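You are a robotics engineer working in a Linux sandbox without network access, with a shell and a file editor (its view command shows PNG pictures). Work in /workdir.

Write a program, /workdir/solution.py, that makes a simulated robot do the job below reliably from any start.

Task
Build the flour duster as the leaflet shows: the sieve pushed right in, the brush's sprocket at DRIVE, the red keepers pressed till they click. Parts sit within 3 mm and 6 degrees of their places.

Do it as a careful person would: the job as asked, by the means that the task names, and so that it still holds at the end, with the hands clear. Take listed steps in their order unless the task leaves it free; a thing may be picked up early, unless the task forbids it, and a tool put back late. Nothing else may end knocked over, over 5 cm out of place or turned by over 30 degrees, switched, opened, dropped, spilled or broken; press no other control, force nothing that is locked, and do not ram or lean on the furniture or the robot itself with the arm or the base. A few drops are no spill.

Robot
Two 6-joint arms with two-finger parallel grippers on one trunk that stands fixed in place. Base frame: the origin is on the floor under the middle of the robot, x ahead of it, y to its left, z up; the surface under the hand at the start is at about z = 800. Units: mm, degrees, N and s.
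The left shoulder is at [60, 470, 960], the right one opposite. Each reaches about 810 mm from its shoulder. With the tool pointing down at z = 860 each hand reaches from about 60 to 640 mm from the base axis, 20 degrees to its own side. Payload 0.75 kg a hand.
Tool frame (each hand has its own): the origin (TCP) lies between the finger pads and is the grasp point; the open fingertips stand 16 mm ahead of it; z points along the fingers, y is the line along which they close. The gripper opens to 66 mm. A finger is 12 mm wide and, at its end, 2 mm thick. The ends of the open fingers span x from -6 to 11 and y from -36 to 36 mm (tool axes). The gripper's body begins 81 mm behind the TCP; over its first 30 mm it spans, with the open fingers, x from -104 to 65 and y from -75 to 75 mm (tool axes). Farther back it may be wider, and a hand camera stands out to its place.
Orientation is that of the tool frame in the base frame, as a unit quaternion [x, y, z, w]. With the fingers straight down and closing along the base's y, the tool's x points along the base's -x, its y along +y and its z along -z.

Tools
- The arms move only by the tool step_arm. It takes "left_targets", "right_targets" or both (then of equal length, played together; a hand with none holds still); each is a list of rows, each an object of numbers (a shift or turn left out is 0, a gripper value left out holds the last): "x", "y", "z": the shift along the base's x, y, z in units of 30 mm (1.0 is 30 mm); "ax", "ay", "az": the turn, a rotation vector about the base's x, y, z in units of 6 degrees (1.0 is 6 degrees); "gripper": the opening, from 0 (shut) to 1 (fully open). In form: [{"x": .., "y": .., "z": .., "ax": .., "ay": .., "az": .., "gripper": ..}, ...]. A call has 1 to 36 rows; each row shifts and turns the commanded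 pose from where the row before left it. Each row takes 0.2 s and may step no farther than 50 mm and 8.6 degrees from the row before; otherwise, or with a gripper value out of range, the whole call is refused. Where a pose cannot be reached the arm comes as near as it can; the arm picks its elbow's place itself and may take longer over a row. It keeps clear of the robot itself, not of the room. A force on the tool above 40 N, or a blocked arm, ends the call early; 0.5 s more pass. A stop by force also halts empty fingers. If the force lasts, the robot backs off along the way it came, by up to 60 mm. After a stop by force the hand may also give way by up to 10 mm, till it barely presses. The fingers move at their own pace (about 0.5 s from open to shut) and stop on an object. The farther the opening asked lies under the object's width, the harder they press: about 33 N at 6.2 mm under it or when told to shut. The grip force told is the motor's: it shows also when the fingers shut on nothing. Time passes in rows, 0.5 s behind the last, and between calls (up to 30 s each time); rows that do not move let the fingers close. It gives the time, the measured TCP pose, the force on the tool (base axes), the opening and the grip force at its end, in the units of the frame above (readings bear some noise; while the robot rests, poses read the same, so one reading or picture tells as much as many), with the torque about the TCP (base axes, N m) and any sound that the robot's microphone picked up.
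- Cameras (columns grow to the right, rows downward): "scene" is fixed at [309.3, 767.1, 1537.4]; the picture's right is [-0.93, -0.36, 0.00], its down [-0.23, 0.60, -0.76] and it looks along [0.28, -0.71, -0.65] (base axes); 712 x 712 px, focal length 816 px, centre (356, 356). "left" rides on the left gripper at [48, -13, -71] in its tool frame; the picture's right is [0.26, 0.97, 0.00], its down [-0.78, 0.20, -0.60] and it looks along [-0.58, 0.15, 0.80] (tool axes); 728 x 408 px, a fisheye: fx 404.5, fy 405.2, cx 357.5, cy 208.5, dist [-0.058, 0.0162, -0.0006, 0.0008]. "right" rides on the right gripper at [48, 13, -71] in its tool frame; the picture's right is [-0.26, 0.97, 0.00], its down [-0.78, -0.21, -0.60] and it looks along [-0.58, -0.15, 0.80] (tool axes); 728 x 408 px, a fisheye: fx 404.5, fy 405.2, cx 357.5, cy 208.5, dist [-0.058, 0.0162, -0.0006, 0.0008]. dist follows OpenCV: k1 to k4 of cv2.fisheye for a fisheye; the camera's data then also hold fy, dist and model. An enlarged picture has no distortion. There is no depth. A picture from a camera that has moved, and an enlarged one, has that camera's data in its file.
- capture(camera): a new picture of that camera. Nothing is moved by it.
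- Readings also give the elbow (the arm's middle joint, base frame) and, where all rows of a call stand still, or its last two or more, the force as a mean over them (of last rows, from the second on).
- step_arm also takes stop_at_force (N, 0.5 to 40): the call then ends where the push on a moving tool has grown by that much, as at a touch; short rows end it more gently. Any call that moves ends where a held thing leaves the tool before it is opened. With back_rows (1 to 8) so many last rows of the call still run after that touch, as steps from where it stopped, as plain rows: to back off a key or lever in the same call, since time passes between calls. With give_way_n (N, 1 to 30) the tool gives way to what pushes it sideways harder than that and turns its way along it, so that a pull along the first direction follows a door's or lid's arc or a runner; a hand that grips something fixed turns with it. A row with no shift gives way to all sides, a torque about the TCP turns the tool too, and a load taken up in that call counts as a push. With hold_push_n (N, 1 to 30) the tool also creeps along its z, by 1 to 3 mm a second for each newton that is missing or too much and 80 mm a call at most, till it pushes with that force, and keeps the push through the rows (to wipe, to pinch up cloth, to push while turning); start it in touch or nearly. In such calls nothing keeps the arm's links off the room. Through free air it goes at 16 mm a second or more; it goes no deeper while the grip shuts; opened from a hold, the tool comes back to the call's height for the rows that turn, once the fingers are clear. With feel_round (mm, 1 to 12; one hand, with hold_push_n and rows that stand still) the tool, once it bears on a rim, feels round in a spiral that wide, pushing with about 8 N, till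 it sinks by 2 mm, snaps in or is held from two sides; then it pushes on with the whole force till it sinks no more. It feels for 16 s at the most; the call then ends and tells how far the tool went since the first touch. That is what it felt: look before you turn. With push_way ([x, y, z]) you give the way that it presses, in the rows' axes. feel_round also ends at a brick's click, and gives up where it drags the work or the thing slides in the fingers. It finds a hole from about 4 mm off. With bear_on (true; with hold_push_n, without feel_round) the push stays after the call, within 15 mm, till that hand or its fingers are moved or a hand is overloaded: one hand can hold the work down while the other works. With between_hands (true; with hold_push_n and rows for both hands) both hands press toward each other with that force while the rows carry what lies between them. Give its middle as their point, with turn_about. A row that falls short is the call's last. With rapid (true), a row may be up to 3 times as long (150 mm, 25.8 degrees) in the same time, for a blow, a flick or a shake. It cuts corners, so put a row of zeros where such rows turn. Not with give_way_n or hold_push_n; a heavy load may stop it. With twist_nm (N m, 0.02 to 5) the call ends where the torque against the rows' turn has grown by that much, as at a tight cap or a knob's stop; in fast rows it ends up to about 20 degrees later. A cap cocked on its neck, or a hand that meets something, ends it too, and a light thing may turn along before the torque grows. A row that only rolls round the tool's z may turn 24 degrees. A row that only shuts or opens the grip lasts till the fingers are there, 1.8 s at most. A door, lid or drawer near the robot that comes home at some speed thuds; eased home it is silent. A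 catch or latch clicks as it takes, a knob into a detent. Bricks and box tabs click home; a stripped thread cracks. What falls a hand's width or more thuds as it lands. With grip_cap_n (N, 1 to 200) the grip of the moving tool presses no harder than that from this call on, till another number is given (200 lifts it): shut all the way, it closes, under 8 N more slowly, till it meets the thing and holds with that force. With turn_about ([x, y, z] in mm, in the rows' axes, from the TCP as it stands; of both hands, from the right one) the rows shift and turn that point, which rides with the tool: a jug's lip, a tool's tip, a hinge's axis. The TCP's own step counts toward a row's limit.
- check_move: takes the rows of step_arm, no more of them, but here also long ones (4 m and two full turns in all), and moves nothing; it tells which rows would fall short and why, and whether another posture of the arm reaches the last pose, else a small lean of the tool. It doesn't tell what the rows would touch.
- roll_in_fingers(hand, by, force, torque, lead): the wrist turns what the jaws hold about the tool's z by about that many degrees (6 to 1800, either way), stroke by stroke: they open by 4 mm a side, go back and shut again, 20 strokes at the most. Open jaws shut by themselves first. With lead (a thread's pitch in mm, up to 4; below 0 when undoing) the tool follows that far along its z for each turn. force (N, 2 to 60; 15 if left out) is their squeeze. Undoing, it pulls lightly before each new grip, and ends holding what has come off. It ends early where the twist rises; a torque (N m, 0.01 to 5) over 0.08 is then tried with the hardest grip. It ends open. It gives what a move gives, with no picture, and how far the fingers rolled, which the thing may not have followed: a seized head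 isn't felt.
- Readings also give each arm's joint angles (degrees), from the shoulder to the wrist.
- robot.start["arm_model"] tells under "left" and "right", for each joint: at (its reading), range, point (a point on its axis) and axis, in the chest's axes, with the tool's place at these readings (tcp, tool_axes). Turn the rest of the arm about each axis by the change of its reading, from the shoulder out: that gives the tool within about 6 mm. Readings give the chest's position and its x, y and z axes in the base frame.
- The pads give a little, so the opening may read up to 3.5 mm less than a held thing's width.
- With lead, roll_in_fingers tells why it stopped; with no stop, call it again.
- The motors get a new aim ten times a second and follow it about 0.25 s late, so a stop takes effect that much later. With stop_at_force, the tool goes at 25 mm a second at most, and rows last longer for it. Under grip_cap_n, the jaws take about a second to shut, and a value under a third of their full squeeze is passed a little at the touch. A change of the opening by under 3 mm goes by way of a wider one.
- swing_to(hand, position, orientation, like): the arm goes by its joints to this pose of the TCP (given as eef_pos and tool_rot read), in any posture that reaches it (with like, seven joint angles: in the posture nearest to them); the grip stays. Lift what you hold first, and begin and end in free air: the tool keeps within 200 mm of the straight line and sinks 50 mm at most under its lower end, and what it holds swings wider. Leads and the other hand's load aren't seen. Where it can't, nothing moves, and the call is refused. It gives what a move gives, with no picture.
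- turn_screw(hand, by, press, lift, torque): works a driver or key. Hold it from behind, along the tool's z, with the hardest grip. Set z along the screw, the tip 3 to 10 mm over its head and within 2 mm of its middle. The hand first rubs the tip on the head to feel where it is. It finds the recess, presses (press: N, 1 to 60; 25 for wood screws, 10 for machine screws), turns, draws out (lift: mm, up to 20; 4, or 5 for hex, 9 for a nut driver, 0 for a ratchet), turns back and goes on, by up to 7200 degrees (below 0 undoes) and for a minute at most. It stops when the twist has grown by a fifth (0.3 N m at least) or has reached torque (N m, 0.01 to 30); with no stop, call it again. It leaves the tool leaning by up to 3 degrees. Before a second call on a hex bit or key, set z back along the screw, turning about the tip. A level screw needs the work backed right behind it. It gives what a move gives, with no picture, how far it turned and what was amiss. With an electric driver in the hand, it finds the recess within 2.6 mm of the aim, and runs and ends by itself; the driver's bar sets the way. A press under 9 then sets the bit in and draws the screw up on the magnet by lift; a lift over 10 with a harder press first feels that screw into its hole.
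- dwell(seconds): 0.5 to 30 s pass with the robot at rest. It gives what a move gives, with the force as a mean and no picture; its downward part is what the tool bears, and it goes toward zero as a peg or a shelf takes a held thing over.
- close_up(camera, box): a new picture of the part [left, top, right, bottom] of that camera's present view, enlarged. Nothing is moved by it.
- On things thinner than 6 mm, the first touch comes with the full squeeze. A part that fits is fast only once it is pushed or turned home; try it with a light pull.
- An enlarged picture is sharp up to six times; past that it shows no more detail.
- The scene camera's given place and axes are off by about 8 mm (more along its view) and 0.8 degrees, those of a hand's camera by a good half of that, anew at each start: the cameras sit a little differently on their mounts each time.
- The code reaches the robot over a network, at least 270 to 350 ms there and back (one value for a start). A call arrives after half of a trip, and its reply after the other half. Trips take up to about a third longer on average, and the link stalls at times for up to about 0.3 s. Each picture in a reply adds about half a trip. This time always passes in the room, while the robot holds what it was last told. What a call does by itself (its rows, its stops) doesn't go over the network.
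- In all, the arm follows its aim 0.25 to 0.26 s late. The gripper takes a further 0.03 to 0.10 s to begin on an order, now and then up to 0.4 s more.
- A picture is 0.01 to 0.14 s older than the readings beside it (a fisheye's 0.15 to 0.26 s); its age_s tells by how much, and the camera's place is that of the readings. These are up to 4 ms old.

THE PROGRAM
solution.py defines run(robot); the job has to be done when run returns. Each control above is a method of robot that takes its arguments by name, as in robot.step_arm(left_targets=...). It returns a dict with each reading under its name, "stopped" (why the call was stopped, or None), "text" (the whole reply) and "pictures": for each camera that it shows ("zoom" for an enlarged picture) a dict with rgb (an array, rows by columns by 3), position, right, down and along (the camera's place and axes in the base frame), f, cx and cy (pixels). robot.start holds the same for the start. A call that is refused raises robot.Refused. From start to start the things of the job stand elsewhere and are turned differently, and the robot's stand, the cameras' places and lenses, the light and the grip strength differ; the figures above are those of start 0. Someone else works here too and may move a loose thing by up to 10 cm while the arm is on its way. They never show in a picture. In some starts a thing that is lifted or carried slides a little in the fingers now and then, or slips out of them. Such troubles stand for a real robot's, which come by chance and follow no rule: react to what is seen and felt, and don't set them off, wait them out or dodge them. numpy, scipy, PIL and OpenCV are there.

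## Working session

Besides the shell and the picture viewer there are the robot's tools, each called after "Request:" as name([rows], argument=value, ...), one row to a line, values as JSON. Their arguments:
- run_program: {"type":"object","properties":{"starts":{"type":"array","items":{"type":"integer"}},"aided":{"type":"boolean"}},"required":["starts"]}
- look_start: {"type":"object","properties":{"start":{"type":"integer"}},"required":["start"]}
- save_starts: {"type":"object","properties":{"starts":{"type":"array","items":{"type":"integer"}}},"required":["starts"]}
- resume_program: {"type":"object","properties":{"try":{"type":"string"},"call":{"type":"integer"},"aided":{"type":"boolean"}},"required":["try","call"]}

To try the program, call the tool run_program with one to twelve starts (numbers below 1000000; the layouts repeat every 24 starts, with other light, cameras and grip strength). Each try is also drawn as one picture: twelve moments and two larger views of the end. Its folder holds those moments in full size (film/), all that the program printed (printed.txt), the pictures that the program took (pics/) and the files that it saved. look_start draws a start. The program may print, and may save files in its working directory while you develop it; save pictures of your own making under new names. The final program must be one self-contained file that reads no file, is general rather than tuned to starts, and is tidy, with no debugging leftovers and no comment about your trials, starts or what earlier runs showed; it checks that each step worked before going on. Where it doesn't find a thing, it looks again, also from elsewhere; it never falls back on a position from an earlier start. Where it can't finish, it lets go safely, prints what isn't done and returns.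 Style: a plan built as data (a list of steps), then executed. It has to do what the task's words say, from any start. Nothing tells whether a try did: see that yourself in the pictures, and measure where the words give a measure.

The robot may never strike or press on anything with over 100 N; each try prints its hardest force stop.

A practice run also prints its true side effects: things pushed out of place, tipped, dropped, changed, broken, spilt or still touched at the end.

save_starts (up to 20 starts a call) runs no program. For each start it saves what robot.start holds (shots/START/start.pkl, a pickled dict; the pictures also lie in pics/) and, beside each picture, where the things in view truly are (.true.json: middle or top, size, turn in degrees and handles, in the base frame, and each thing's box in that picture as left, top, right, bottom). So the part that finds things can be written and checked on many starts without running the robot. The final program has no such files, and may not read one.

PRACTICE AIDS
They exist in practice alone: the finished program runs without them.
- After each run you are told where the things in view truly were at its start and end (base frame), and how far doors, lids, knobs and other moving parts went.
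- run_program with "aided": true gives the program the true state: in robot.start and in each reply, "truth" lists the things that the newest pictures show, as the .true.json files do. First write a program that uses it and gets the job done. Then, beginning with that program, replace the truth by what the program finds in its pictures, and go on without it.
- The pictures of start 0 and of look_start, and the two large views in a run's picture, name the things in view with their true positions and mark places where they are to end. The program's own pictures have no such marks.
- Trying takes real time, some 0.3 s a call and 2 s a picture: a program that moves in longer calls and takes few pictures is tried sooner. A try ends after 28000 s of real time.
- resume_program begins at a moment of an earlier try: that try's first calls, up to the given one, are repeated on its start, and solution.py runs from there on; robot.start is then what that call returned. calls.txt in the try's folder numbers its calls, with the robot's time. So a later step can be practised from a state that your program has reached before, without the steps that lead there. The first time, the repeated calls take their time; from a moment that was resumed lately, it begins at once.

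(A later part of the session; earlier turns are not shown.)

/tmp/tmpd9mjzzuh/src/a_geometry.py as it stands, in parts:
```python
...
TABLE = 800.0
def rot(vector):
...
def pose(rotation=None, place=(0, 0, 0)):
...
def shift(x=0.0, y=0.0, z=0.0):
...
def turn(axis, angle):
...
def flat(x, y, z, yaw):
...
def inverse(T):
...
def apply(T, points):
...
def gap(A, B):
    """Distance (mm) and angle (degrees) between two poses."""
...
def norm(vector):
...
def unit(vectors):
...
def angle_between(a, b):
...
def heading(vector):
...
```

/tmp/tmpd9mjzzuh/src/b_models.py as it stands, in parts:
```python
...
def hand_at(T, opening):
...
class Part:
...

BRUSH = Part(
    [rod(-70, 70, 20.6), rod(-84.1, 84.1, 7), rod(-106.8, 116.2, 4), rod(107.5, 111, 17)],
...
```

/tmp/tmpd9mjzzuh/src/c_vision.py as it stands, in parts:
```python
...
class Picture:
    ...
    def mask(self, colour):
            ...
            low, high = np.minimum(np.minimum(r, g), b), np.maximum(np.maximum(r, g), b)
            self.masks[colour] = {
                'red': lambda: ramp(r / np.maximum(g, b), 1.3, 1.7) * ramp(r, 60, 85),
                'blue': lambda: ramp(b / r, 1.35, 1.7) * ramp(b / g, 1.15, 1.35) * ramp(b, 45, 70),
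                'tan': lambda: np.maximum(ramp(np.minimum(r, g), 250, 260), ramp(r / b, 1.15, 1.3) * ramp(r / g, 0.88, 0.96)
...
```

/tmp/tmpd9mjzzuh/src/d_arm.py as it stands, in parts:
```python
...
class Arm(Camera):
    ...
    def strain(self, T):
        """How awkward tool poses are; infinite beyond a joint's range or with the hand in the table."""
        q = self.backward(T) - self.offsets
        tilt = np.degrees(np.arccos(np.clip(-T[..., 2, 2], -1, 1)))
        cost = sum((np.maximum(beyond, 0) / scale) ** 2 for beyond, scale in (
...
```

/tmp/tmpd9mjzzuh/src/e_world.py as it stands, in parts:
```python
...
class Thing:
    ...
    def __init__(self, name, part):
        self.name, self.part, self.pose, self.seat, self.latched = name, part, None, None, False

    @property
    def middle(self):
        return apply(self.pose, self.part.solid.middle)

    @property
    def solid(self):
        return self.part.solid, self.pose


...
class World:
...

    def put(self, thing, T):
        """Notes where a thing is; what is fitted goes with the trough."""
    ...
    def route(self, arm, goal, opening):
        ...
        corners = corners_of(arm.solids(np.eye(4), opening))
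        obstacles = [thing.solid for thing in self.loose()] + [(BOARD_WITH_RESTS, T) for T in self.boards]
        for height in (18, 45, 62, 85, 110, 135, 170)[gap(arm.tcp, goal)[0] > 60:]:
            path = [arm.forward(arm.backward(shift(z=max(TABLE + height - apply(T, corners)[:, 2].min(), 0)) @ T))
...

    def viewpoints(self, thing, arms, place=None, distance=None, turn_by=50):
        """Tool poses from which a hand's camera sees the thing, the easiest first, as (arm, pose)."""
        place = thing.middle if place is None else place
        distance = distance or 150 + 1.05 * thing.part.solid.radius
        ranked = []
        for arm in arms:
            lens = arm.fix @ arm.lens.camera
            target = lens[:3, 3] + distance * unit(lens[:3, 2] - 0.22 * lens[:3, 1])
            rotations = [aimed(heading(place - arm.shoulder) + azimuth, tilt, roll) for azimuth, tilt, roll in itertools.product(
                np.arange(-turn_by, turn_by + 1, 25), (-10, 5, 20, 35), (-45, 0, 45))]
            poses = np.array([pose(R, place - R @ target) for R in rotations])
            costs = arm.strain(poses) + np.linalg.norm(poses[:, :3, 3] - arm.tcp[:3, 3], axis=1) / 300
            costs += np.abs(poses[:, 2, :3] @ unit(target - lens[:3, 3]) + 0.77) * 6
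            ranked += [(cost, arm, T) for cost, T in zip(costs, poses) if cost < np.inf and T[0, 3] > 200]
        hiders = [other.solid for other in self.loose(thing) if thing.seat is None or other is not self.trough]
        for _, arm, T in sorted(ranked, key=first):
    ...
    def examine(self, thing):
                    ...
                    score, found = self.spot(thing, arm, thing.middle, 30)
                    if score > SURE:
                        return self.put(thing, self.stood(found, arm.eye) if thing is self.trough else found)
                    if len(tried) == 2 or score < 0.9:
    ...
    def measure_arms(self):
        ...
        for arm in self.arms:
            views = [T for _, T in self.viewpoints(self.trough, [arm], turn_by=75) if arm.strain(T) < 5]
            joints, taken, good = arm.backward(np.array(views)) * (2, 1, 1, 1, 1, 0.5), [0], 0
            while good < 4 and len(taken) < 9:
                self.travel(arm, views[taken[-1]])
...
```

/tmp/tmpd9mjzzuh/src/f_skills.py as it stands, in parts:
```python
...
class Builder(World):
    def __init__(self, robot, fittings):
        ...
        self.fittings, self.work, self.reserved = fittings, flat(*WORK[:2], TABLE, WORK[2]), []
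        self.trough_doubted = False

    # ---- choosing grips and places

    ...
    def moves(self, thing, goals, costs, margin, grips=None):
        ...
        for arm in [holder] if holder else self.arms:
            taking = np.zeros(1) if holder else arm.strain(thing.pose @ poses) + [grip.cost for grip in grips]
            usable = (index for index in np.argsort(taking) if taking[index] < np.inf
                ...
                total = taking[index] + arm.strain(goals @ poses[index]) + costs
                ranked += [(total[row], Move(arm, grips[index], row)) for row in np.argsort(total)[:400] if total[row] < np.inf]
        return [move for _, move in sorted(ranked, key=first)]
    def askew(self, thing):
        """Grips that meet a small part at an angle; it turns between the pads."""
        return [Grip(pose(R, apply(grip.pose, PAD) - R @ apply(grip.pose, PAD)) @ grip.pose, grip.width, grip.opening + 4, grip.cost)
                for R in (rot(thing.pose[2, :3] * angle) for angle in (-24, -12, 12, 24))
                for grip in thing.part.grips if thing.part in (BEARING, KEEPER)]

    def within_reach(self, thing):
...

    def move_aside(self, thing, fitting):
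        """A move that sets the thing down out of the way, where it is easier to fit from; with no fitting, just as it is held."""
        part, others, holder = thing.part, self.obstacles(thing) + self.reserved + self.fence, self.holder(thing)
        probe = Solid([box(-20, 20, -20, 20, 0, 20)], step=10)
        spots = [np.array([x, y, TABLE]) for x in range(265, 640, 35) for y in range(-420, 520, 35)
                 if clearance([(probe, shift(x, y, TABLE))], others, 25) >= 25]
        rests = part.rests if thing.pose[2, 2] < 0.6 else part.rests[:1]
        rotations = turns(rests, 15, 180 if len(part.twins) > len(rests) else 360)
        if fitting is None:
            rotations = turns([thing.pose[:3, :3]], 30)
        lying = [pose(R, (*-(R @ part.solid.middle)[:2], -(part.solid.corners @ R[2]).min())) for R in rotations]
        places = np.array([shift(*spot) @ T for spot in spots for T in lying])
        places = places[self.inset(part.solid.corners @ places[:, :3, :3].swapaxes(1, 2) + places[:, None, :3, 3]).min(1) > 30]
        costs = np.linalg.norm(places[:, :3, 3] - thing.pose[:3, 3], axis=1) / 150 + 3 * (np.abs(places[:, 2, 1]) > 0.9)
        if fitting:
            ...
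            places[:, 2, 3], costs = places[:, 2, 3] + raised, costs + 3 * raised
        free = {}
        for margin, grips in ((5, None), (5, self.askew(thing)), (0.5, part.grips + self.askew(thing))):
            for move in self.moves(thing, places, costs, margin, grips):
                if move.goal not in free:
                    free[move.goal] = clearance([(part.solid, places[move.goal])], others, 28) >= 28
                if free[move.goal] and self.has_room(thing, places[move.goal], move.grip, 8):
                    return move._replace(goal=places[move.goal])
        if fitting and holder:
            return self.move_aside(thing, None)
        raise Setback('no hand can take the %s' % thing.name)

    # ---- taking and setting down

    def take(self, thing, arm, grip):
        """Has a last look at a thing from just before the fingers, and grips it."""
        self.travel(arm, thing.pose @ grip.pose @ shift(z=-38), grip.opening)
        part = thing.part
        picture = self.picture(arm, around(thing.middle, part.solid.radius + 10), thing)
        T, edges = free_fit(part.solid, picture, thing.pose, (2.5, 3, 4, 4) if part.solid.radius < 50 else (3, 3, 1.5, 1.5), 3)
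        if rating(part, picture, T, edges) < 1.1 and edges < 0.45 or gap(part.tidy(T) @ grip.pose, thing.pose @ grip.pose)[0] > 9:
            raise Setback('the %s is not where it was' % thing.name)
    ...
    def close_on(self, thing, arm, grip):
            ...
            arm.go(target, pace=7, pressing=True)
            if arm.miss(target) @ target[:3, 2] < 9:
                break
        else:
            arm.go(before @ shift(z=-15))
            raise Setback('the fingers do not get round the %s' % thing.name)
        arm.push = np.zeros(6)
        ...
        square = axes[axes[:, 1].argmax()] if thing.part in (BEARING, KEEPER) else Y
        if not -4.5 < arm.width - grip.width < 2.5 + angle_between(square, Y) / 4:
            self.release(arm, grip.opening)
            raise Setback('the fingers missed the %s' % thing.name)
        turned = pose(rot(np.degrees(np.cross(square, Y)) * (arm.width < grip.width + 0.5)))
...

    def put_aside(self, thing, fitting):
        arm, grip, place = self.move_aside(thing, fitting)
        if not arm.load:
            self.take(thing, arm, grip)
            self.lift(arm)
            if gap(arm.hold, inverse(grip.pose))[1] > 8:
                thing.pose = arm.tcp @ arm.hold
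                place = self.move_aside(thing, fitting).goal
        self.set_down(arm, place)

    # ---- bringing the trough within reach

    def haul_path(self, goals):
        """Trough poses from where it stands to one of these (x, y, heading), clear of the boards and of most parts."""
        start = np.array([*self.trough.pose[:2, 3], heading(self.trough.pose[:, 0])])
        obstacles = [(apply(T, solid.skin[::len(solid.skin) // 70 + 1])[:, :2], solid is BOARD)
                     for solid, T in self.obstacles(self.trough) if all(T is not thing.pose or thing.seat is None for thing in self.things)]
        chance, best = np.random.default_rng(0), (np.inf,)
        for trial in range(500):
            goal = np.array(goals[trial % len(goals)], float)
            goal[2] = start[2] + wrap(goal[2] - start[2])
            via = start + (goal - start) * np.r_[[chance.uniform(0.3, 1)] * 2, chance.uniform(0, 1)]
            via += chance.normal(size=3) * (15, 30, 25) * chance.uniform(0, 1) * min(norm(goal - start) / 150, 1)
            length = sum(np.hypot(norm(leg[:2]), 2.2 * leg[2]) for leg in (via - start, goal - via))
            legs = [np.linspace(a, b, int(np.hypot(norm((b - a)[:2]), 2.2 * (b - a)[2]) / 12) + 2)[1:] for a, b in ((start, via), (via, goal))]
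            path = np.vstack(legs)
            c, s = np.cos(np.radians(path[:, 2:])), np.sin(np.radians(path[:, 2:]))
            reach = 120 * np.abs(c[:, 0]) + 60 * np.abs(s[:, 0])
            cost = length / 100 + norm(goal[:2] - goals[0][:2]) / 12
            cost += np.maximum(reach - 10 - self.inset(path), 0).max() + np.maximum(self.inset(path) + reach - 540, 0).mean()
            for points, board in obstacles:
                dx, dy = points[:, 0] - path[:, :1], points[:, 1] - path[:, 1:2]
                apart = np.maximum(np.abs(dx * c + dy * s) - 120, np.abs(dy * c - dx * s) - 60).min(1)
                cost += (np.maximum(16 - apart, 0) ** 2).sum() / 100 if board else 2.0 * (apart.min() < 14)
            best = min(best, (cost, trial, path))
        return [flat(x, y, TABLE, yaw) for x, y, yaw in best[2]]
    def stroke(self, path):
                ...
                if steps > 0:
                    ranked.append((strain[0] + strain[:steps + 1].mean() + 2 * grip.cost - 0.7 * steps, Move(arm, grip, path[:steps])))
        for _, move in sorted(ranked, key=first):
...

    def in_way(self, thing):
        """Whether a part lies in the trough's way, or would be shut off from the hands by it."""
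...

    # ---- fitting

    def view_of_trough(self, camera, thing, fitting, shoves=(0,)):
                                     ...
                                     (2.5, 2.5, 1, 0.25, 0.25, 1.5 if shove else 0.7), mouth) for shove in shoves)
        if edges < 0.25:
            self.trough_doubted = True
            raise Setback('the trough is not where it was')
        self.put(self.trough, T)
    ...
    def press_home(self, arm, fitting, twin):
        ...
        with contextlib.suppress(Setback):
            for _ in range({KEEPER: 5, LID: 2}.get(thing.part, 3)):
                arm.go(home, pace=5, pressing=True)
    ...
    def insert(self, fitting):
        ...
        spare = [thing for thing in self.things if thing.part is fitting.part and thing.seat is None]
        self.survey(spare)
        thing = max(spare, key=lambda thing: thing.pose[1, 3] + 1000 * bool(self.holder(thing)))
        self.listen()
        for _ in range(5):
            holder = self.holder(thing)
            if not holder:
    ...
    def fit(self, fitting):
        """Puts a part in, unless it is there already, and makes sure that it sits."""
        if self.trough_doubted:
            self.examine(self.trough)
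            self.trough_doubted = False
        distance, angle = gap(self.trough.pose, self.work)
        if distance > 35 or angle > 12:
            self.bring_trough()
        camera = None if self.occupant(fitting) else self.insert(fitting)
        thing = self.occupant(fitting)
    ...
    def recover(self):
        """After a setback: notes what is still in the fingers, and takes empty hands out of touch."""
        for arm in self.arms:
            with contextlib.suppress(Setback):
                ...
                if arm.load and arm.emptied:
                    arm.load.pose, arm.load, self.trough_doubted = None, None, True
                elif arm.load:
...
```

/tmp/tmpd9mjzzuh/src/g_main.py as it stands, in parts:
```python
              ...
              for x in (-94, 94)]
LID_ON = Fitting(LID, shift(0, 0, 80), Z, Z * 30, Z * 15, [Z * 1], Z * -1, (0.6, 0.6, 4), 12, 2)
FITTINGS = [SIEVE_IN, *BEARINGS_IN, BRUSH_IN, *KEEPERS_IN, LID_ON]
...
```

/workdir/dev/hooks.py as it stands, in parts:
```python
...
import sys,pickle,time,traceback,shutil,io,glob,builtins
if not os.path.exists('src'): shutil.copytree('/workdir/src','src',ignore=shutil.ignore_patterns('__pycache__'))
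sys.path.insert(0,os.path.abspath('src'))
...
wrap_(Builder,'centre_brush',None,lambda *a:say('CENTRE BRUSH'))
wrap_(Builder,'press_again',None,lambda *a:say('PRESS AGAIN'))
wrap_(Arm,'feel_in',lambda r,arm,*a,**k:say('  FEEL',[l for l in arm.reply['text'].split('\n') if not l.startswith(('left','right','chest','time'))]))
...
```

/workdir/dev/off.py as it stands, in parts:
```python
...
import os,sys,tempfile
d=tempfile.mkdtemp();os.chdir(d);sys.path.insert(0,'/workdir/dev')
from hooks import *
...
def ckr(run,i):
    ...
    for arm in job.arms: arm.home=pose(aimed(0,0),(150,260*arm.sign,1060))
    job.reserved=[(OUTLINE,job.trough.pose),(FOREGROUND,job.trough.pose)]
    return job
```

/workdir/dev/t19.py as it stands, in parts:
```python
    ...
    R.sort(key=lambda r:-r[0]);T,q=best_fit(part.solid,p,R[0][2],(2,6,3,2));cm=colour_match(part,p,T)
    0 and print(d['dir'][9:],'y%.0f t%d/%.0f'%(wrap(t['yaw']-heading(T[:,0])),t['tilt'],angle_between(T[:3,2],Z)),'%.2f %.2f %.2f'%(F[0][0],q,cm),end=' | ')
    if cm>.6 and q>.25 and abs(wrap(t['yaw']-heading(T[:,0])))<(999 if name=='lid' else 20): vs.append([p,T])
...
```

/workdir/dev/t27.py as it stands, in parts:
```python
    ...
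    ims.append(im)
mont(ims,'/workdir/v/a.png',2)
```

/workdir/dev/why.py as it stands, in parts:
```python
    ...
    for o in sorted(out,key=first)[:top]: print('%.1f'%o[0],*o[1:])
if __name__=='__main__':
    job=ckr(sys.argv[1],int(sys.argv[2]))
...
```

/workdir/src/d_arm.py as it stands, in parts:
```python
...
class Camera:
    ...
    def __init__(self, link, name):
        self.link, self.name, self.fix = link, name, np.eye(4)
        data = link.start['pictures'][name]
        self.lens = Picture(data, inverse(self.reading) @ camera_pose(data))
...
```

```bash
cd /workdir; cat > /tmp/e2.py <<'EOF'
import sys; sys.path.insert(0,'/workdir/dev')
from ed import *
F='src/f_skills.py';E='src/e_world.py';D='src/d_arm.py';C='src/c_vision.py';G='src/g_main.py'
sub(D,"q = self.backward(T) - self.offsets\n        tilt","q = self.backward(T, 0) - self.offsets\n        tilt")
sub(C,"""            self.masks[colour] = {""","""            full_blue = b + 2 * np.maximum(b - 245, 0)
            self.masks[colour] = {""")
sub(C,"ramp(b / r, 1.35, 1.7) * ramp(b / g, 1.15, 1.35) * ramp(b, 45, 70)","ramp(full_blue / r, 1.35, 1.7) * ramp(full_blue / g, 1.15, 1.35) * ramp(b, 45, 70)")
sub(E,"""        self.name, self.part, self.pose, self.seat, self.latched = name, part, None, None, False
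""","""        self.name, self.part, self.pose, self.seat, self.latched = name, part, None, None, False
        self.misses = collections.Counter()

    def cost(self, grip):
        \"\"\"How unwelcome a grip is, the more so where its like has missed before.\"\"\"
        return grip.cost + 6 * self.misses[grip.width]

    def near(self, T, distance, angle):
        return any(gap(self.pose @ twin, T)[0] < distance and gap(self.pose @ twin, T)[1] < angle for twin in self.part.twins)
""")
sub(E,"""[(BOARD_WITH_RESTS, T) for T in self.boards]
""","""[(BOARD_WITH_RESTS, T) for T in self.boards] + self.fence
""")
between(E,"    def viewpoints(","        hiders = [other.solid","""    def viewpoints(self, thing, arms, place=None, distance=None, turn_by=50):
        \"\"\"Tool poses from which a hand's camera sees the thing, the nearest and easiest first, as (arm, pose).\"\"\"
        place = thing.middle if place is None else place
        distance = distance or 150 + 1.05 * thing.part.solid.radius
        ranked = []
        for arm, farther in itertools.product(arms, (0, 90, 180)):
            lens = arm.fix @ arm.lens.camera
            target = lens[:3, 3] + (distance + farther) * unit(lens[:3, 2] - 0.22 * lens[:3, 1])
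            rotations = [aimed(heading(place - arm.shoulder) + azimuth, tilt, roll) for azimuth, tilt, roll in itertools.product(
                np.arange(-turn_by, turn_by + 1, 25), (-10, 5, 20, 35), (-45, 0, 45))]
            poses = np.array([pose(R, place - R @ target) for R in rotations])
            costs = arm.strain(poses) + np.linalg.norm(poses[:, :3, 3] - arm.tcp[:3, 3], axis=1) / 300 + farther / 9
            costs += np.abs(poses[:, 2, :3] @ unit(target - lens[:3, 3]) + 0.77) * 6
            ranked += [(cost, arm, T) for cost, T in zip(costs, poses) if cost < np.inf and T[0, 3] > 200]
""")
sub(E,"""                    if score > SURE:
                        return self.put""","""                    if score > SURE or score > 0.9 and thing.near(found, 12, 5):
                        return self.put""")
sub(E,"""            views = [T for _, T in self.viewpoints(self.trough, [arm], turn_by=75) if arm.strain(T) < 5]
            joints, taken, good = arm.backward(np.array(views)) * (2, 1, 1, 1, 1, 0.5), [0], 0
""","""            easy = (T for _, T in self.viewpoints(self.trough, [arm], turn_by=75) if arm.strain(T) < 5)
            views = list(itertools.islice(easy, 36))
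            if not views:
                raise Setback('the %s hand finds no place to look from' % arm.name)
            joints, taken, good = arm.backward(np.array(views)) * (2, 1, 1, 1, 1, 0.5), [0], 0
""")
sub(E,"""    def put(self, thing, T):""","""    def free_at(self, points, solids):
        \"\"\"How far points lie from these solids and from the table's near edge, seen from above.\"\"\"
        def cells(places):
            return np.clip((places[..., :2] + 1000) / 4, 0, 499).astype(np.int32)

        free = np.ones((500, 500), np.uint8)
        for solid, T in solids:
            for piece in solid.pieces:
                cv2.fillConvexPoly(free, cv2.convexHull(cells(apply(T, piece))), 0)
        at = cells(points)
        return np.minimum(4 * cv2.distanceTransform(free, cv2.DIST_L2, 5)[at[..., 1], at[..., 0]], self.inset(points))

    def put(self, thing, T):""")
# ---- skills
sub(F,"arm.strain(thing.pose @ poses) + [grip.cost for grip in grips]","arm.strain(thing.pose @ poses) + [thing.cost(grip) for grip in grips]")
sub(F,"np.argsort(total)[:400]","np.argsort(total)[:200]")
sub(F,"""        return [Grip(pose(R, apply(grip.pose, PAD) - R @ apply(grip.pose, PAD)) @ grip.pose, grip.width, grip.opening + 4, grip.cost)
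                for R in (rot(thing.pose[2, :3] * angle) for angle in (-24, -12, 12, 24))
                for grip in thing.part.grips if thing.part in (BEARING, KEEPER)]
""","""        turned = []
        for angle, grip in itertools.product((-36, -24, -12, 12, 24, 36), thing.part.grips * (thing.part in SMALL)):
            pads, R = apply(grip.pose, PAD), rot(thing.pose[2, :3] * angle)
            turned.append(Grip(pose(R, pads - R @ pads) @ grip.pose, grip.width, grip.opening + abs(angle) / 4,
                               grip.cost + (angle / 18) ** 2))
        return turned
""")
between(F,"    def move_aside(","        costs = np.linalg.norm(places","""    def move_aside(self, thing, fitting):
        \"\"\"A move that sets the thing down out of the way, where it is easier to fit from, if there is one.
        With no fitting it is set down just as it is held.\"\"\"
        part, solid, holder = thing.part, thing.part.solid, self.holder(thing)
        rests = part.rests if thing.pose[2, 2] < 0.6 else part.rests[:1]
        rotations = turns(rests, 15) if fitting else turns([thing.pose[:3, :3]], 30)
        lying = np.array([pose(R, (*-(R @ solid.middle)[:2], -(solid.corners @ R[2]).min())) for R in rotations])
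        spots = np.array([shift(x, y, TABLE) for x in range(265, 640, 35) for y in range(-420, 520, 35)])
        places = (spots[:, None] @ lying).reshape(-1, 4, 4)
        filling = np.array(list(itertools.product(*(np.linspace(low, high, int((high - low) / 25) + 2)
                                                    for low, high in zip(solid.low, solid.high)))))
        covered = filling @ places[:, :3, :3].swapaxes(1, 2) + places[:, None, :3, 3]
        places = places[self.free_at(covered, self.obstacles(thing) + self.reserved + self.fence).min(1) > 28]
""")
between(F,"        free = {}\n","    # ---- taking and setting down","""        for margin, grips in ((5, None), (5, self.askew(thing)), (0.5, part.grips + self.askew(thing))):
            for move in self.moves(thing, places, costs, margin, grips):
                if self.has_room(thing, places[move.goal], move.grip, 8):
                    return move._replace(goal=places[move.goal])
        return self.move_aside(thing, None) if fitting and holder else None

    def blockers(self, thing):
        \"\"\"The hand at the grip that the fewest things keep it from, and those things.\"\"\"
        others, ranked = [other for other in self.loose(thing) if other.seat is None], []
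        for arm, grip, _ in self.moves(thing, thing.pose[None], np.zeros(1), -np.inf, thing.part.grips + self.askew(thing)):
            hand = hand_at(thing.pose @ grip.pose, grip.opening)
            near = [other for other in others if clearance(hand, [other.solid], 6) < 6]
            if near and not any(other in self.waiting for other in near):
                ranked.append((len(near) + len(ranked) / 50, hand, near))
        if not ranked:
            raise Setback('no hand can take the %s' % thing.name)
        return min(ranked, key=first)[1:]

""")
sub(F,"self.trough_doubted = False\n\n    # ---- choosing","self.trough_doubted, self.waiting = False, []\n\n    # ---- choosing")
sub(F,"""            if arm.miss(target) @ target[:3, 2] < 9:
                break
        else:
            arm.go(before @ shift(z=-15))
""","""            _, aside, short = arm.miss(target) @ target[:3, :3]
            if short < 9 and abs(aside) < (grip.opening - grip.width) / 2 + 2:
                break
        else:
            thing.misses[grip.width] += 1
            arm.go(before @ shift(z=-15))
""")
sub(F,"""            self.release(arm, grip.opening)
            raise Setback('the fingers missed""","""            thing.misses[grip.width] += 1
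            self.release(arm, grip.opening)
            raise Setback('the fingers missed""")
sub(F,"2.5 + angle_between(square, Y) / 4","2.5 + angle_between(square, Y) / 2.5")
between(F,"    def put_aside(","    # ---- bringing","""    def put_aside(self, thing, fitting):
        move = self.move_aside(thing, fitting)
        if move is None and not self.holder(thing):
            self.free_up(thing)
            self.examine(thing)
            move = self.move_aside(thing, fitting)
        if move and not move.arm.load:
            self.take(thing, move.arm, move.grip)
            self.lift(move.arm)
            if gap(move.arm.hold, inverse(move.grip.pose))[1] > 8:
                thing.pose = move.arm.tcp @ move.arm.hold
                move = self.move_aside(thing, fitting)
        if move is None:
            raise Setback('there is no way to put the %s aside' % thing.name)
        self.set_down(move.arm, move.goal)

    def fitting_of(self, thing):
        return next(fitting for fitting in self.fittings if fitting.part is thing.part)

    def free_up(self, thing):
        \"\"\"Clears away what keeps the hands from a thing.\"\"\"
        hand, blockers = self.blockers(thing)
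        reserved, waiting = self.reserved, self.waiting
        self.reserved, self.waiting = reserved + hand, waiting + [thing]
        try:
            for other in sorted(blockers, key=lambda other: other is not self.trough):
                self.examine(other)
                if other is self.trough:
                    self.slide_trough(self.haul_path(self.stands_clear_of(hand + [thing.solid])))
                else:
                    self.put_aside(other, self.fitting_of(other))
        finally:
            self.reserved, self.waiting = reserved, waiting

""")
sub(F,"strain[:steps + 1].mean() + 2 * grip.cost - 0.7 * steps, Move(arm, grip, path[:steps])))","strain[:steps + 1].mean() + 2 * self.trough.cost(grip) - 0.7 * steps,\n                                   Move(arm, grip, path[:steps])))")
between(F,"    def in_way(","    # ---- fitting","""    def slide_trough(self, path):
        \"\"\"Slides the trough along a path as far as one grip takes it.\"\"\"
        arm, grip, stretch = self.stroke(path)
        self.take(self.trough, arm, grip)
        try:
            arm.follow([T @ grip.pose for T in stretch], pressing=True)
            for _ in range(2):
                if max(gap(arm.tcp, stretch[-1] @ grip.pose)) > 4:
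                    arm.go(stretch[-1] @ grip.pose, pressing=True)
            arm.relax()
        finally:
            self.release(arm, grip.opening)
        self.examine(self.trough)

    def stands_clear_of(self, solids):
        \"\"\"The nearest stands (x, y, heading) for the trough that keep it well away from these solids.\"\"\"
        here, ranked = self.trough.pose, []
        others = [thing.solid for thing in self.loose(self.trough) if thing.seat is None] + [(BOARD, T) for T in self.boards]
        for dx, dy in itertools.product(range(-160, 161, 20), repeat=2):
            there = shift(dx, dy) @ here
            if clearance([(OUTLINE, there)], solids, 20) >= 20 and self.inset(apply(there, OUTLINE.corners)).min() > 0:
                crowded = sum(clearance([(OUTLINE, there)], [other], 12) < 12 for other in others)
                ranked.append((np.hypot(dx, dy) + dx / 2 + 150 * crowded, np.r_[there[:2, 3], heading(here[:, 0])]))
        if not ranked:
            raise Setback('the trough cannot make way')
        return [stand for _, stand in sorted(ranked, key=first)[:3]]

    def in_way(self, thing):
        \"\"\"Whether a part lies in the trough's way, or would be shut off from the hands by it.\"\"\"
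        if clearance([thing.solid], self.reserved, 12) < 12:
            return True
        if thing.part not in SMALL:
            return False
        now = self.trough.pose
        self.put(self.trough, self.work)
        shut_off = not self.within_reach(thing)
        self.put(self.trough, now)
        return shut_off and self.within_reach(thing)

    def take_stock(self):
        \"\"\"Finds what has been lost from sight, and after a setback the trough anew.\"\"\"
        if self.trough_doubted:
            self.examine(self.trough)
            self.trough_doubted = False
        self.survey(self.things)

    def bring_trough(self):
        \"\"\"Slides the trough to where both hands reach it, after clearing its way and the room before its front.\"\"\"
        self.take_stock()
        middle = np.array(WORK) + X * max(128 - self.inset(np.array(WORK)), 0)
        goals = [middle + (dx, dy, 0) for dx in (0, -10, 15) for dy in (0, -30, -15, 15, 30)]
        for _ in range(16):
            path = self.haul_path(goals)
            self.work, goals = path[-1], [np.r_[path[-1][:2, 3], WORK[2]]]
            self.reserved = [(OUTLINE, T) for T in path[::-2]] + [(FOREGROUND, self.work)]
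            held = [arm.load for arm in self.arms if arm.load]
            in_way = [thing for thing in self.loose(self.trough) if thing.seat is None and self.in_way(thing)]
            if held or in_way:
                thing = (held or sorted(in_way, key=lambda thing: thing.pose[0, 3]))[0]
                if not held:
                    self.examine(thing)
                if held or self.in_way(thing):
                    self.put_aside(thing, self.fitting_of(thing))
            elif self.trough.near(self.work, 14, 7):
                self.work = self.trough.pose
                return
            else:
                self.slide_trough(path)
        raise Setback('the trough does not come')

    def keep_trough(self):
        \"\"\"Brings the trough back if it has got away from its stand.\"\"\"
        self.take_stock()
        if not self.trough.near(self.work, 35, 12):
            self.bring_trough()

""")
sub(F,"""        if edges < 0.25:
            self.trough_doubted = True
""","""        if edges < 0.25:
""")
sub(F,"range({KEEPER: 5, LID: 2}.get(thing.part, 3))","range(5 if thing.part is KEEPER else 3)")
sub(F,"""        self.survey(spare)
        thing = max(spare, key=lambda thing: thing.pose[1, 3] + 1000 * bool(self.holder(thing)))
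        self.listen()
        for _ in range(5):
            holder""","""        thing = max(spare, key=lambda thing: (bool(self.holder(thing)), self.within_reach(thing), thing.pose[1, 3]))
        self.listen()
        for _ in range(5):
            self.keep_trough()
            holder""")
between(F,"        if self.trough_doubted:\n            self.examine(self.trough)\n            self.trough_doubted = False\n        distance","        camera = None if self.occupant","        self.keep_trough()\n")
sub(F,"""        self.listen()
        if not all(self.occupant(fitting) and""","""        self.listen()
        self.take_stock()
        if not all(self.occupant(fitting) and""")
sub(F,"""        \"\"\"After a setback: notes what is still in the fingers, and takes empty hands out of touch.\"\"\"
""","""        \"\"\"After a setback: notes what is still in the fingers.\"\"\"
        self.trough_doubted = True
""")
sub(F,"arm.load.pose, arm.load, self.trough_doubted = None, None, True","arm.load.pose, arm.load = None, None")
import re
s=open('/workdir/'+F).read();s=s.replace("in (BEARING, KEEPER)","in SMALL");open('/workdir/'+F,'w').write(s)
sub('src/b_models.py',"BRUSH = Part(","SMALL = (BEARING, KEEPER)\n\nBRUSH = Part(")
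sub(G,"Z * 30, Z * 15, [Z * 1], Z * -1, (0.6, 0.6, 4), 12, 2)","Z * 30, Z * 10, [], Z * 0, (0.7, 0.5, 3), 12, 2)")
sub('dev/off.py',"    job.reserved=[(OUT","    job.waiting=[]\n    for t in job.things: t.misses=collections.Counter()\n    job.reserved=[(OUT")
sub('dev/hooks.py',"wrap_(Builder,'press_again'","wrap_(Builder,'free_up',None,lambda job,t:say('FREE UP',t.name))\nwrap_(Builder,'press_again'")
EOF
python /tmp/e2.py && cat > dev/t30.py <<'EOF'
from off import *
import time
def tryit(job,t,i):
    f=job.fitting_of(t);t0=time.time()
    m=job.move_in(t,f) if i>4 else None
    mv=job.move_aside(t,f)
    if mv:
        arm,g,place=mv
        print(' ',t.name,where(t.pose),'direct' if m else '',arm.name,g.width,apply(g.pose,PAD).round(),'q',arm.backward(t.pose@g.pose).round(),'->',where(place),'%.1fs'%(time.time()-t0))
    else:
        try:
            hand,near=job.blockers(t);print(' ',t.name,where(t.pose),'blocked by',[o.name for o in near],'%.1fs'%(time.time()-t0))
            if job.trough in near: st=job.stands_clear_of(hand+[t.solid]);print(st,len(job.haul_path(st)),'%.1fs'%(time.time()-t0))
        except Setback as e: print(' ',t.name,where(t.pose),e)
if __name__=='__main__':
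  for run,i,name in (('025_start0',5,'sieve'),('025_start22',5,'sieve'),('025_start15',4,'keeper'),('025_start5',7,'bearing'),('028_start6',12,'lid'),('028_start16',12,'lid'),('028_start10',6,'bearing'),('028_start8',8,'brush')):
    job=ckr(run,i);print(run)
    if i==4: job.reserved=[(OUTLINE,job.work),(FOREGROUND,job.work)]
    ts=[t for t in job.things if t.name==name and t.seat is None]
    if run=='028_start10': max(ts,key=lambda t:t.pose[1,3]).pose=flat(653.1,32.5,801,-1.1)
    if run=='028_start8': ts[0].pose=flat(759.3,-118.9,821,104.3)
    for t in ts: tryit(job,t,i)
  job=ckr('028_start4',2);job.fence=[];job.put(job.trough,flat(706,-101,800,-105))
  for arm in job.arms:
    v=[T for _,T in job.viewpoints(job.trough,[arm],turn_by=75) if arm.strain(T)<5];print(len(v),[round(norm(T[:3,3]-job.trough.middle)) for T in v[:36]])
EOF
cd dev; python t30.py
```

```text
025_start0
  sieve (742.9 361.3 17.7 y-127.9 t8.2)  left 3 [72. -9. 12.] q [-27.  66.  34.  47.  73. -94.] -> (370.0 420.0 -0.5 y-105.0 t0.0) 0.4s
025_start22
  sieve (799.5 388.9 8.8 y24.4 t0.7)  left 3 [-72.  -9.  12.] q [-18.  59.  49.  42.  45. -66.] -> (439.9 455.0 -0.5 y-90.0 t0.0) 0.2s
025_start15
  keeper (476.5 107.3 8.1 y-153.1 t91.0)  left 32 [-7.  0. 14.] q [-42.  48.  59.   6.  70. -73.] -> (288.3 286.8 7.6 y-30.0 t90.0) 1.3s
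  keeper (415.2 77.8 0.1 y33.4 t0.3)  left 15.2 [ 0.  0. 22.] q [-48.  38.  77.  -1.  58.  10.] -> (440.0 210.0 0.0 y45.0 t0.0) 0.9s
025_start5
  bearing (622.7 51.1 0.2 y100.6 t0.8)  left 32 [0. 0. 9.] q [-29.  62.  46. -42.  42.  63.] -> (440.0 245.0 0.0 y45.0 t0.0) 0.9s
028_start6
  lid (696.3 -124.4 8.3 y94.1 t0.7) no hand can take the lid
028_start16
  lid (745.1 -298.2 9.0 y84.2 t0.8)  right 54 [ 0.  0. 22.] q [  19.   57.   52.  -31.   34. -135.] -> (440.0 -385.0 0.0 y-90.0 t0.0) 0.3s
028_start10
  bearing (574.4 23.3 0.2 y-4.7 t0.6)  right 15.2 [ 0. -0.  9.] q [ 39.  61.  48.  29.  33. -41.] -> (335.0 -105.0 0.0 y105.0 t0.0) 1.3s
  bearing (653.1 32.5 1.0 y-1.1 t0.0)  left 15.2 [ 0.  0. 15.] q [-31.  64.  43. -42.  29.  53.] -> (440.0 245.0 0.0 y-90.0 t0.0) 0.6s
028_start8
  brush (759.3 -118.9 21.0 y104.3 t0.0) no hand can take the brushTraceback (most recent call last):
  File "/workdir/dev/t30.py", line 23, in <module>
    job=ckr('028_start4',2);job.fence=[];job.put(job.trough,flat(706,-101,800,-105))
  File "/workdir/dev/off.py", line 11, in ckr
    board=max(job.boards,key=lambda T:T[1,3]);job.room=flat(*board[:3,3],(heading(board[:,0])+45)%90-45)
ValueError: max() iterable argument is empty
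```

```bash
cd /workdir/dev; cat > t31.py <<'EOF'
from off import *
job=ckr('028_start6',12);t=job.things[1];print(where(t.pose))
ms=job.moves(t,t.pose[None],np.zeros(1),5);print(len(ms))
import f_skills
orig=Builder.moves
def mv(self,thing,goals,costs,margin,grips=None):
    r=orig(self,thing,goals,costs,margin,grips);print('moves',len(goals),np.isfinite(costs).sum(),margin,len(r),[where(goals[m.goal]) for m in r[:4]]);return r
Builder.moves=mv
print(job.move_aside(t,job.fitting_of(t)))
for arm in job.arms:
  for g in LID.grips:
    q=arm.backward(t.pose@g.pose,0)-arm.offsets
    if q[2]>25 and q[1]<70: print(arm.name,g.width,apply(g.pose,PAD),q.round(),arm.strain(t.pose@g.pose))
job=ck('028_start4',2);job.fence=[];job.put(job.trough,flat(706,-101,800,-105))
for arm in job.arms:
    v=[T for _,T in job.viewpoints(job.trough,[arm],turn_by=75) if arm.strain(T)<5];print(len(v),[round(norm(T[:3,3]-job.trough.middle)) for T in v[:36]])
EOF
python t31.py | cut -c1-250; grep "spot lid" ../runs/028_start6/trace.txt | cut -c1-120
```

```text
(696.3 -124.4 8.3 y94.1 t0.7)
3
moves 170 170 5 0 []
moves 170 170 5 0 []
moves 170 170 0.5 0 []
None
right 54 [ 0.  0. 22.] [ 35.  61.  48. -50.  34.  63.] 3.8362815612939793
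right 54 [ 0.  0. 22.] [ 34.  64.  37. -32.  44.  45.] 8.073924092248264
right 54 [ 0.  0. 22.] [  36.   60.   49.  -51.   34. -115.] inf
right 54 [ 0.  0. 22.] [  35.   64.   39.  -33.   43. -133.] 7.14357547257423
10 [305, 305, 305, 305, 395, 395, 395, 395, 395, 395]
36 [203, 203, 203, 203, 203, 203, 203, 203, 292, 292, 292, 292, 292, 292, 292, 292, 292, 292, 292, 292, 292, 292, 382, 382, 382, 382, 382, 382, 382, 382, 382, 382, 382, 382, 382, 382]
[30 97s] spot lid scene 1.18 (701.2 -128.7 3.2 y94.1 t0.1) err [ 9.3 -3.7 -4.8] y0 tilt 0 0.8s
[39 122s] spot lid left 0.75 (705.4 -138.3 4.0 y105.0 t0.0) err [ 13.4 -13.3  -4. ] y11 tilt 0 0.3s
[43 128s] spot lid right 1.67 (703.8 -123.3 2.6 y94.1 t0.7) err [11.6  1.7 -5.4] y0 tilt 0 1.1s
[265 631s] spot lid right 1.61 (699.1 -124.8 7.9 y94.4 t0.4) err [ 7.   0.1 -0.1] y0 tilt 0 1.0s
[269 636s] spot lid right 1.59 (699.1 -124.6 7.6 y94.1 t0.6) err [ 6.9  0.4 -0.4] y0 tilt 0 1.0s
[273 642s] spot lid right 1.66 (699.6 -124.0 7.2 y93.5 t0.9) err [ 7.4  1.1 -0.8] y-0 tilt 0 1.1s
[277 647s] spot lid right 1.69 (699.0 -124.8 7.9 y94.3 t0.5) err [ 6.9  0.1 -0.1] y0 tilt 0 0.9s
```

```bash
cd /workdir; ls shots | sort -n | tr '\n' ' '; python - <<'EOF'
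import json,glob,os,collections
for s in range(24):
    d={}
    for f in glob.glob('shots/%d/pics/*.true.json'%s)+glob.glob('shots/%d/*.true.json'%s):
        j=json.load(open(f));j=j if isinstance(j,list) else j.get('things',j)
        for t in j: d[t['name']]=t
    print(s,[(k.replace('green ',''),[int(x) for x in v['centre'][:2]],int(v['yaw'])) for k,v in d.items() if not any(w in k for w in ('bearing','keeper','duster','roller','dial','box lid'))])
EOF
```

```text
0 1 2 3 4 5 6 7 8 9 10 11 12 13 14 15 16 17 18 19 20 21 22 23 0 [('sieve drawer', [743, 353], -129), ('parts board', [640, 270], -90)]
1 [('sieve drawer', [711, 320], -90), ('parts board', [640, 320], -90)]
2 [('sieve drawer', [692, 308], -78), ('fittings board', [626, -306], -95)]
3 [('sieve drawer', [703, 358], -87), ('parts board', [632, 354], -87)]
4 [('sieve drawer', [742, 265], -90), ('steel tool box', [575, 844], -90), ('kitchen timer', [540, 500], -90)]
5 [('sieve drawer', [721, 310], 91), ('steel tool box', [575, 844], -90)]
6 [('sieve drawer', [671, 295], -67), ('fittings board', [604, -232], -98)]
7 [('sieve drawer', [742, 261], 20)]
8 [('sieve drawer', [716, 361], 16), ('kitchen timer', [540, 600], -90), ('steel tool box', [575, 944], -90), ('fittings board', [584, -305], -76)]
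9 [('sieve drawer', [736, 466], 121)]
10 [('sieve drawer', [441, 306], -17), ('fittings board', [588, -217], -82), ('parts board', [622, 361], -84)]
11 [('sieve drawer', [700, 339], -84), ('parts board', [630, 331], -84)]
12 [('sieve drawer', [687, 201], 177), ('parts board', [640, 320], -90), ('kitchen timer', [540, 600], -90)]
13 [('sieve drawer', [708, 380], 96), ('parts board', [640, 320], -90)]
14 [('sieve drawer', [635, 287], 81)]
15 [('sieve drawer', [711, 220], -90), ('fittings board', [585, -368], -87)]
16 [('sieve drawer', [543, 498], -172), ('parts board', [690, 379], -91)]
17 [('sieve drawer', [635, 381], 81)]
18 [('sieve drawer', [669, 295], 77), ('fittings board', [611, -272], -96)]
19 [('sieve drawer', [697, 144], -92), ('parts board', [640, 220], -90), ('kitchen timer', [540, 500], -90), ('fittings board', [602, -363], -100)]
20 [('sieve drawer', [711, 320], -90), ('parts board', [640, 320], -90), ('fittings board', [604, -250], -81), ('kitchen timer', [540, 600], -90)]
21 [('sieve drawer', [711, 320], -90), ('fittings board', [637, -283], -87)]
22 [('sieve drawer', [791, 392], 25)]
23 [('sieve drawer', [740, 410], -169)]
```

View /workdir/runs/028_start6/film.png

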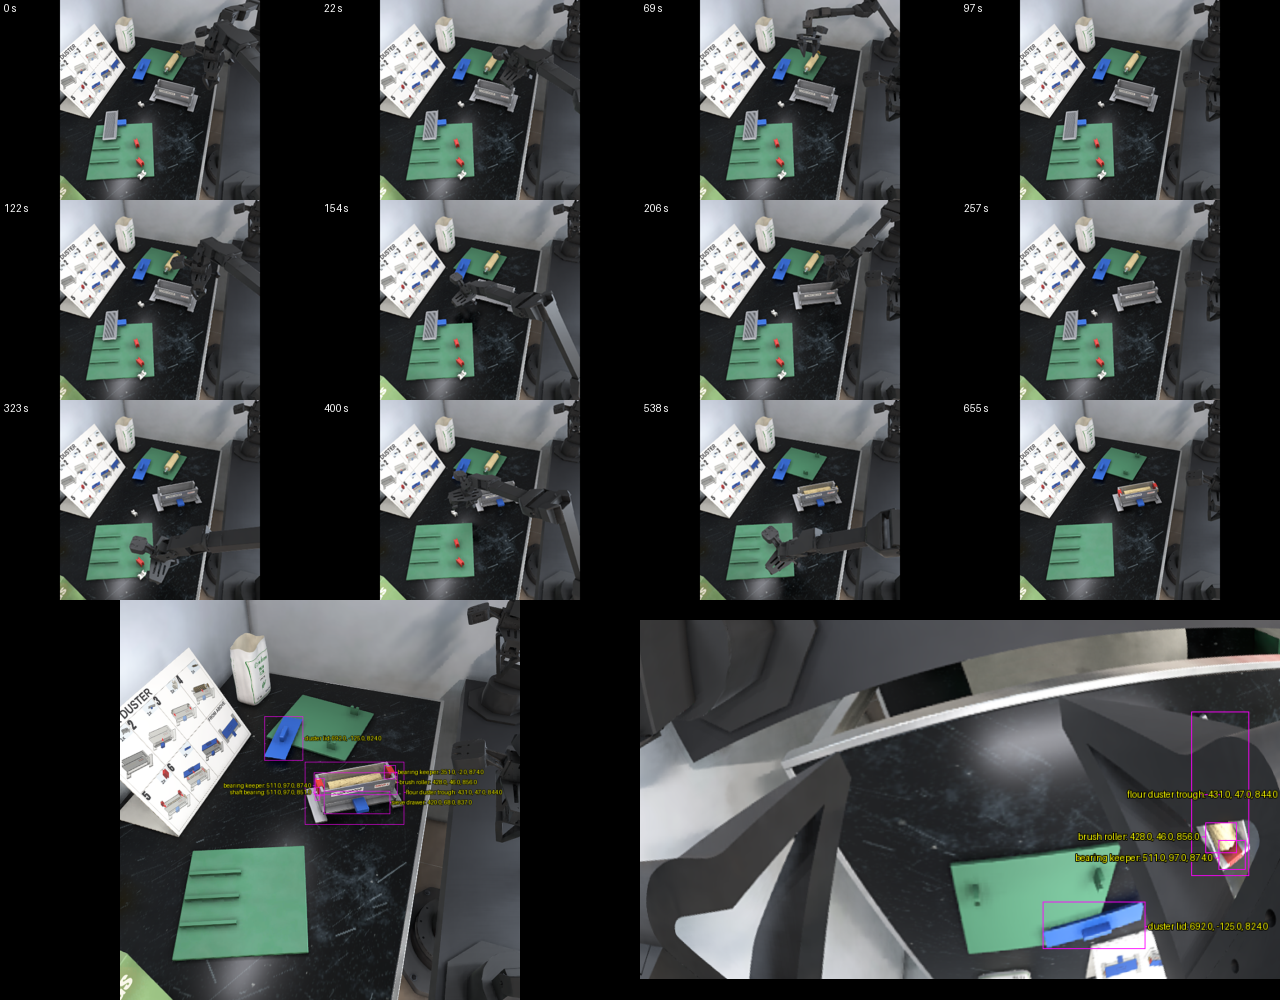

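```bash
cd /workdir/dev; cat > t32.py <<'EOF'
from off import *
ims=[]
for s in (0,3,6,9,14,16,17,22):
    st=pickle.load(open('/workdir/shots/%d/start.pkl'%s,'rb'));d=st['pictures']['scene'];p=Picture(d,camera_pose(d))
    xs,ys=np.meshgrid(np.arange(1000,100,-4.),np.arange(700,-800,-4.),indexing='ij')
    px=p.project(np.stack([xs,ys,xs*0+800],-1));im=sample(p.rgb,px)*p.shows(px)[...,None]
    im=im[:,:,::-1].astype(np.uint8).copy();cv2.putText(im,str(s),(5,20),0,.6,(0,255,255),2);ims.append(im)
cv2.imwrite('/workdir/v/a.png',np.vstack([np.hstack(ims[:4]),np.hstack(ims[4:])]))
EOF
python t32.py
```

```text
(no output)
```

View /workdir/v/a.png

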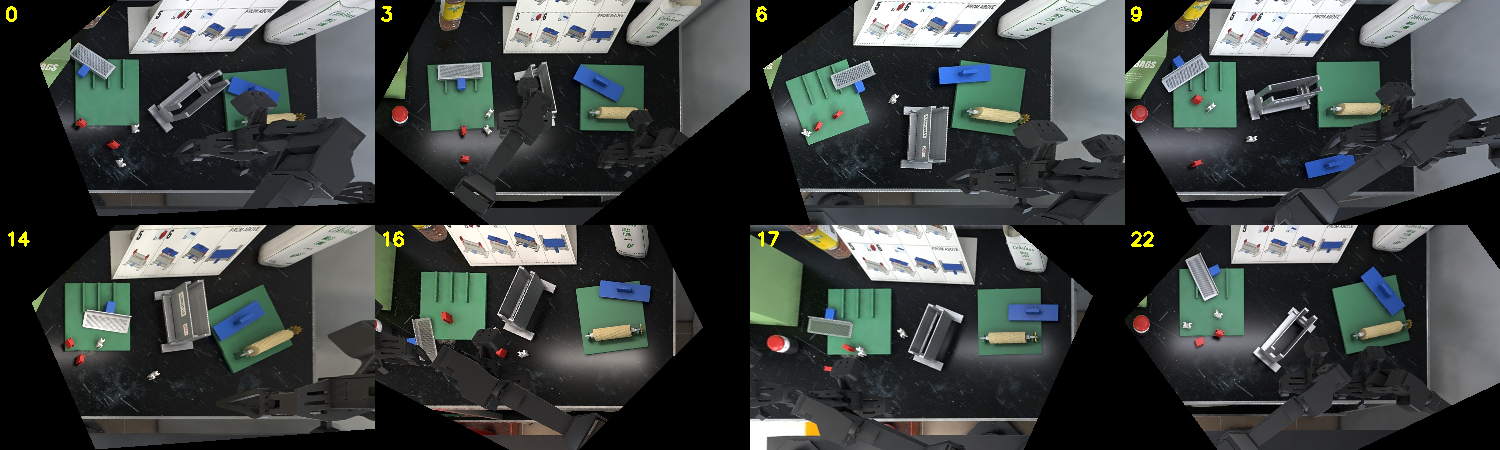

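```bash
cd /workdir; cat >> src/c_vision.py <<'EOF'


def table_in(picture):
    """The pose of the table's near right corner, from the bright rim round its dark top, if that is seen."""
    grey = picture.tone.mean(2)

    def rim(yaw, inward, offsets, stretch):
        points = offsets[:, None, None] * inward + stretch[:, None] * (X + Y - inward) + Z * TABLE
        pixels = picture.project(points @ rot(Z * yaw).T)
        tones = np.lib.stride_tricks.sliding_window_view(sample(grey, pixels), 18, 0)
        contrast = (ramp(tones[..., 0] - tones[..., 3:].max(-1), 0, 30) * picture.shows(pixels[:-17])).mean(1)
        return contrast.max(), offsets[np.flatnonzero(contrast >= 0.75 * contrast.max())[-1]]

    (near, x), yaw = max((rim(yaw, X, np.arange(130, 400, 2.5), np.arange(-450, 450, 6)), yaw) for yaw in np.arange(-12, 12, 0.3))
    right, y = rim(yaw, Y, np.arange(-720, -400, 2.5), np.arange(x, x + 560, 6))
    return turn(Z, yaw) @ shift(x, y, TABLE) if min(near, right) > 0.1 else None
EOF
cd dev; cat > t32.py <<'EOF'
from off import *
import c_vision,inspect
src=inspect.getsource(c_vision.table_in).replace("if min(near, right) > 0.1 else None",", near, right");exec(src)
for s in range(24):
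    st=pickle.load(open('/workdir/shots/%d/start.pkl'%s,'rb'));d=st['pictures']['scene'];p=Picture(d,camera_pose(d))
    T,a,b=table_in(p);bs=boards_in(p)
    import json
    tr={t['name']:t for f in glob.glob('/workdir/shots/%d/pics/*.true.json'%s) for t in (lambda j:j if isinstance(j,list) else j['things'])(json.load(open(f)))}
    print(s,where(T),'%.2f %.2f'%(a,b),[where(shift(z=800)@inverse(T)@B) for B in sorted(bs,key=lambda B:-B[1,3])[:1]],[apply(inverse(T),tr[k]['centre']).round() for k in ('kitchen timer','steel tool box') if k in tr])
EOF
python t32.py
```

```text
0 (240.0 -565.0 0.0 y0.0 t0.0) 0.75 0.53 ['(385.5 843.5 0.0 y1.5 t0.0)'] []
1 (245.0 -540.0 0.0 y0.0 t0.0) 0.70 0.63 ['(386.1 854.9 0.0 y-0.0 t0.0)'] []
2 (224.0 -569.1 0.0 y0.9 t0.0) 0.69 0.14 ['(387.9 849.2 0.0 y-0.9 t0.0)'] []
3 (235.0 -517.5 0.0 y0.0 t0.0) 0.60 0.58 ['(371.3 879.2 0.0 y3.0 t0.0)'] []
4 (235.3 -685.0 0.0 y-0.6 t0.0) 0.82 0.92 ['(385.1 873.2 0.0 y0.6 t0.0)'] [array([ 292., 1188.,   17.]), array([ 324., 1532.,   85.])]
5 (193.0 -650.3 0.0 y-1.5 t0.0) 0.77 0.83 ['(395.4 914.4 0.0 y1.5 t0.0)'] [array([ 343., 1504.,   85.])]
6 (237.3 -495.0 0.0 y-0.6 t0.0) 0.75 0.51 ['(343.6 898.8 0.0 y21.6 t0.0)'] []
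7 (240.0 -612.5 0.0 y0.0 t0.0) 0.60 0.84 ['(386.0 845.1 0.0 y1.5 t0.0)'] []
8 (267.5 -532.5 0.0 y0.0 t0.0) 0.97 0.74 ['(362.2 868.5 0.0 y3.0 t0.0)'] [array([ 273., 1132.,   17.]), array([ 308., 1476.,   85.])]
9 (235.0 -445.0 0.0 y0.0 t0.0) 0.74 0.41 ['(381.2 830.6 0.0 y1.5 t0.0)'] []
10 (249.3 -547.6 0.0 y-0.6 t0.0) 0.85 0.72 ['(375.1 904.9 0.0 y6.6 t0.0)'] []
11 (237.0 -568.7 0.0 y-0.3 t0.0) 0.71 0.50 ['(373.8 886.0 0.0 y6.3 t0.0)'] []
12 (242.5 -486.3 0.0 y-0.3 t0.0) 0.46 0.77 ['(393.1 837.7 0.0 y0.3 t0.0)'] [array([ 292., 1088.,   17.])]
13 (257.5 -540.0 0.0 y0.0 t0.0) 0.78 0.17 ['(392.5 848.7 0.0 y88.5 t0.0)'] []
14 (232.1 -546.2 0.0 y-0.3 t0.0) 0.88 0.76 ['(395.1 868.0 0.0 y0.3 t0.0)'] []
15 (260.2 -648.5 0.0 y0.9 t0.0) 0.54 0.64 ['(388.5 856.4 0.0 y-0.9 t0.0)'] []
16 (280.1 -491.0 0.0 y0.3 t0.0) 0.56 0.64 ['(400.6 869.3 0.0 y88.2 t0.0)'] []
17 (230.6 -586.3 0.0 y0.3 t0.0) 0.77 0.47 ['(388.7 839.8 0.0 y-0.3 t0.0)'] []
18 (229.2 -554.9 0.0 y-0.6 t0.0) 0.63 0.58 ['(393.7 889.3 0.0 y87.6 t0.0)'] []
19 (231.8 -618.7 0.0 y-0.3 t0.0) 0.81 0.84 ['(389.1 848.9 0.0 y0.3 t0.0)'] [array([ 302., 1120.,   17.])]
20 (244.9 -498.8 0.0 y-0.3 t0.0) 0.86 0.80 ['(381.3 842.6 0.0 y88.8 t0.0)'] [array([ 289., 1100.,   17.])]
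21 (275.8 -552.1 0.0 y0.6 t0.0) 0.60 0.33 ['(388.0 865.1 0.0 y-0.6 t0.0)'] []
22 (302.8 -506.9 0.0 y0.6 t0.0) 0.70 0.93 ['(393.5 859.5 0.0 y0.9 t0.0)'] []
23 (245.0 -525.0 0.0 y0.0 t0.0) 0.85 0.65 ['(383.6 845.8 0.0 y1.5 t0.0)'] []
```

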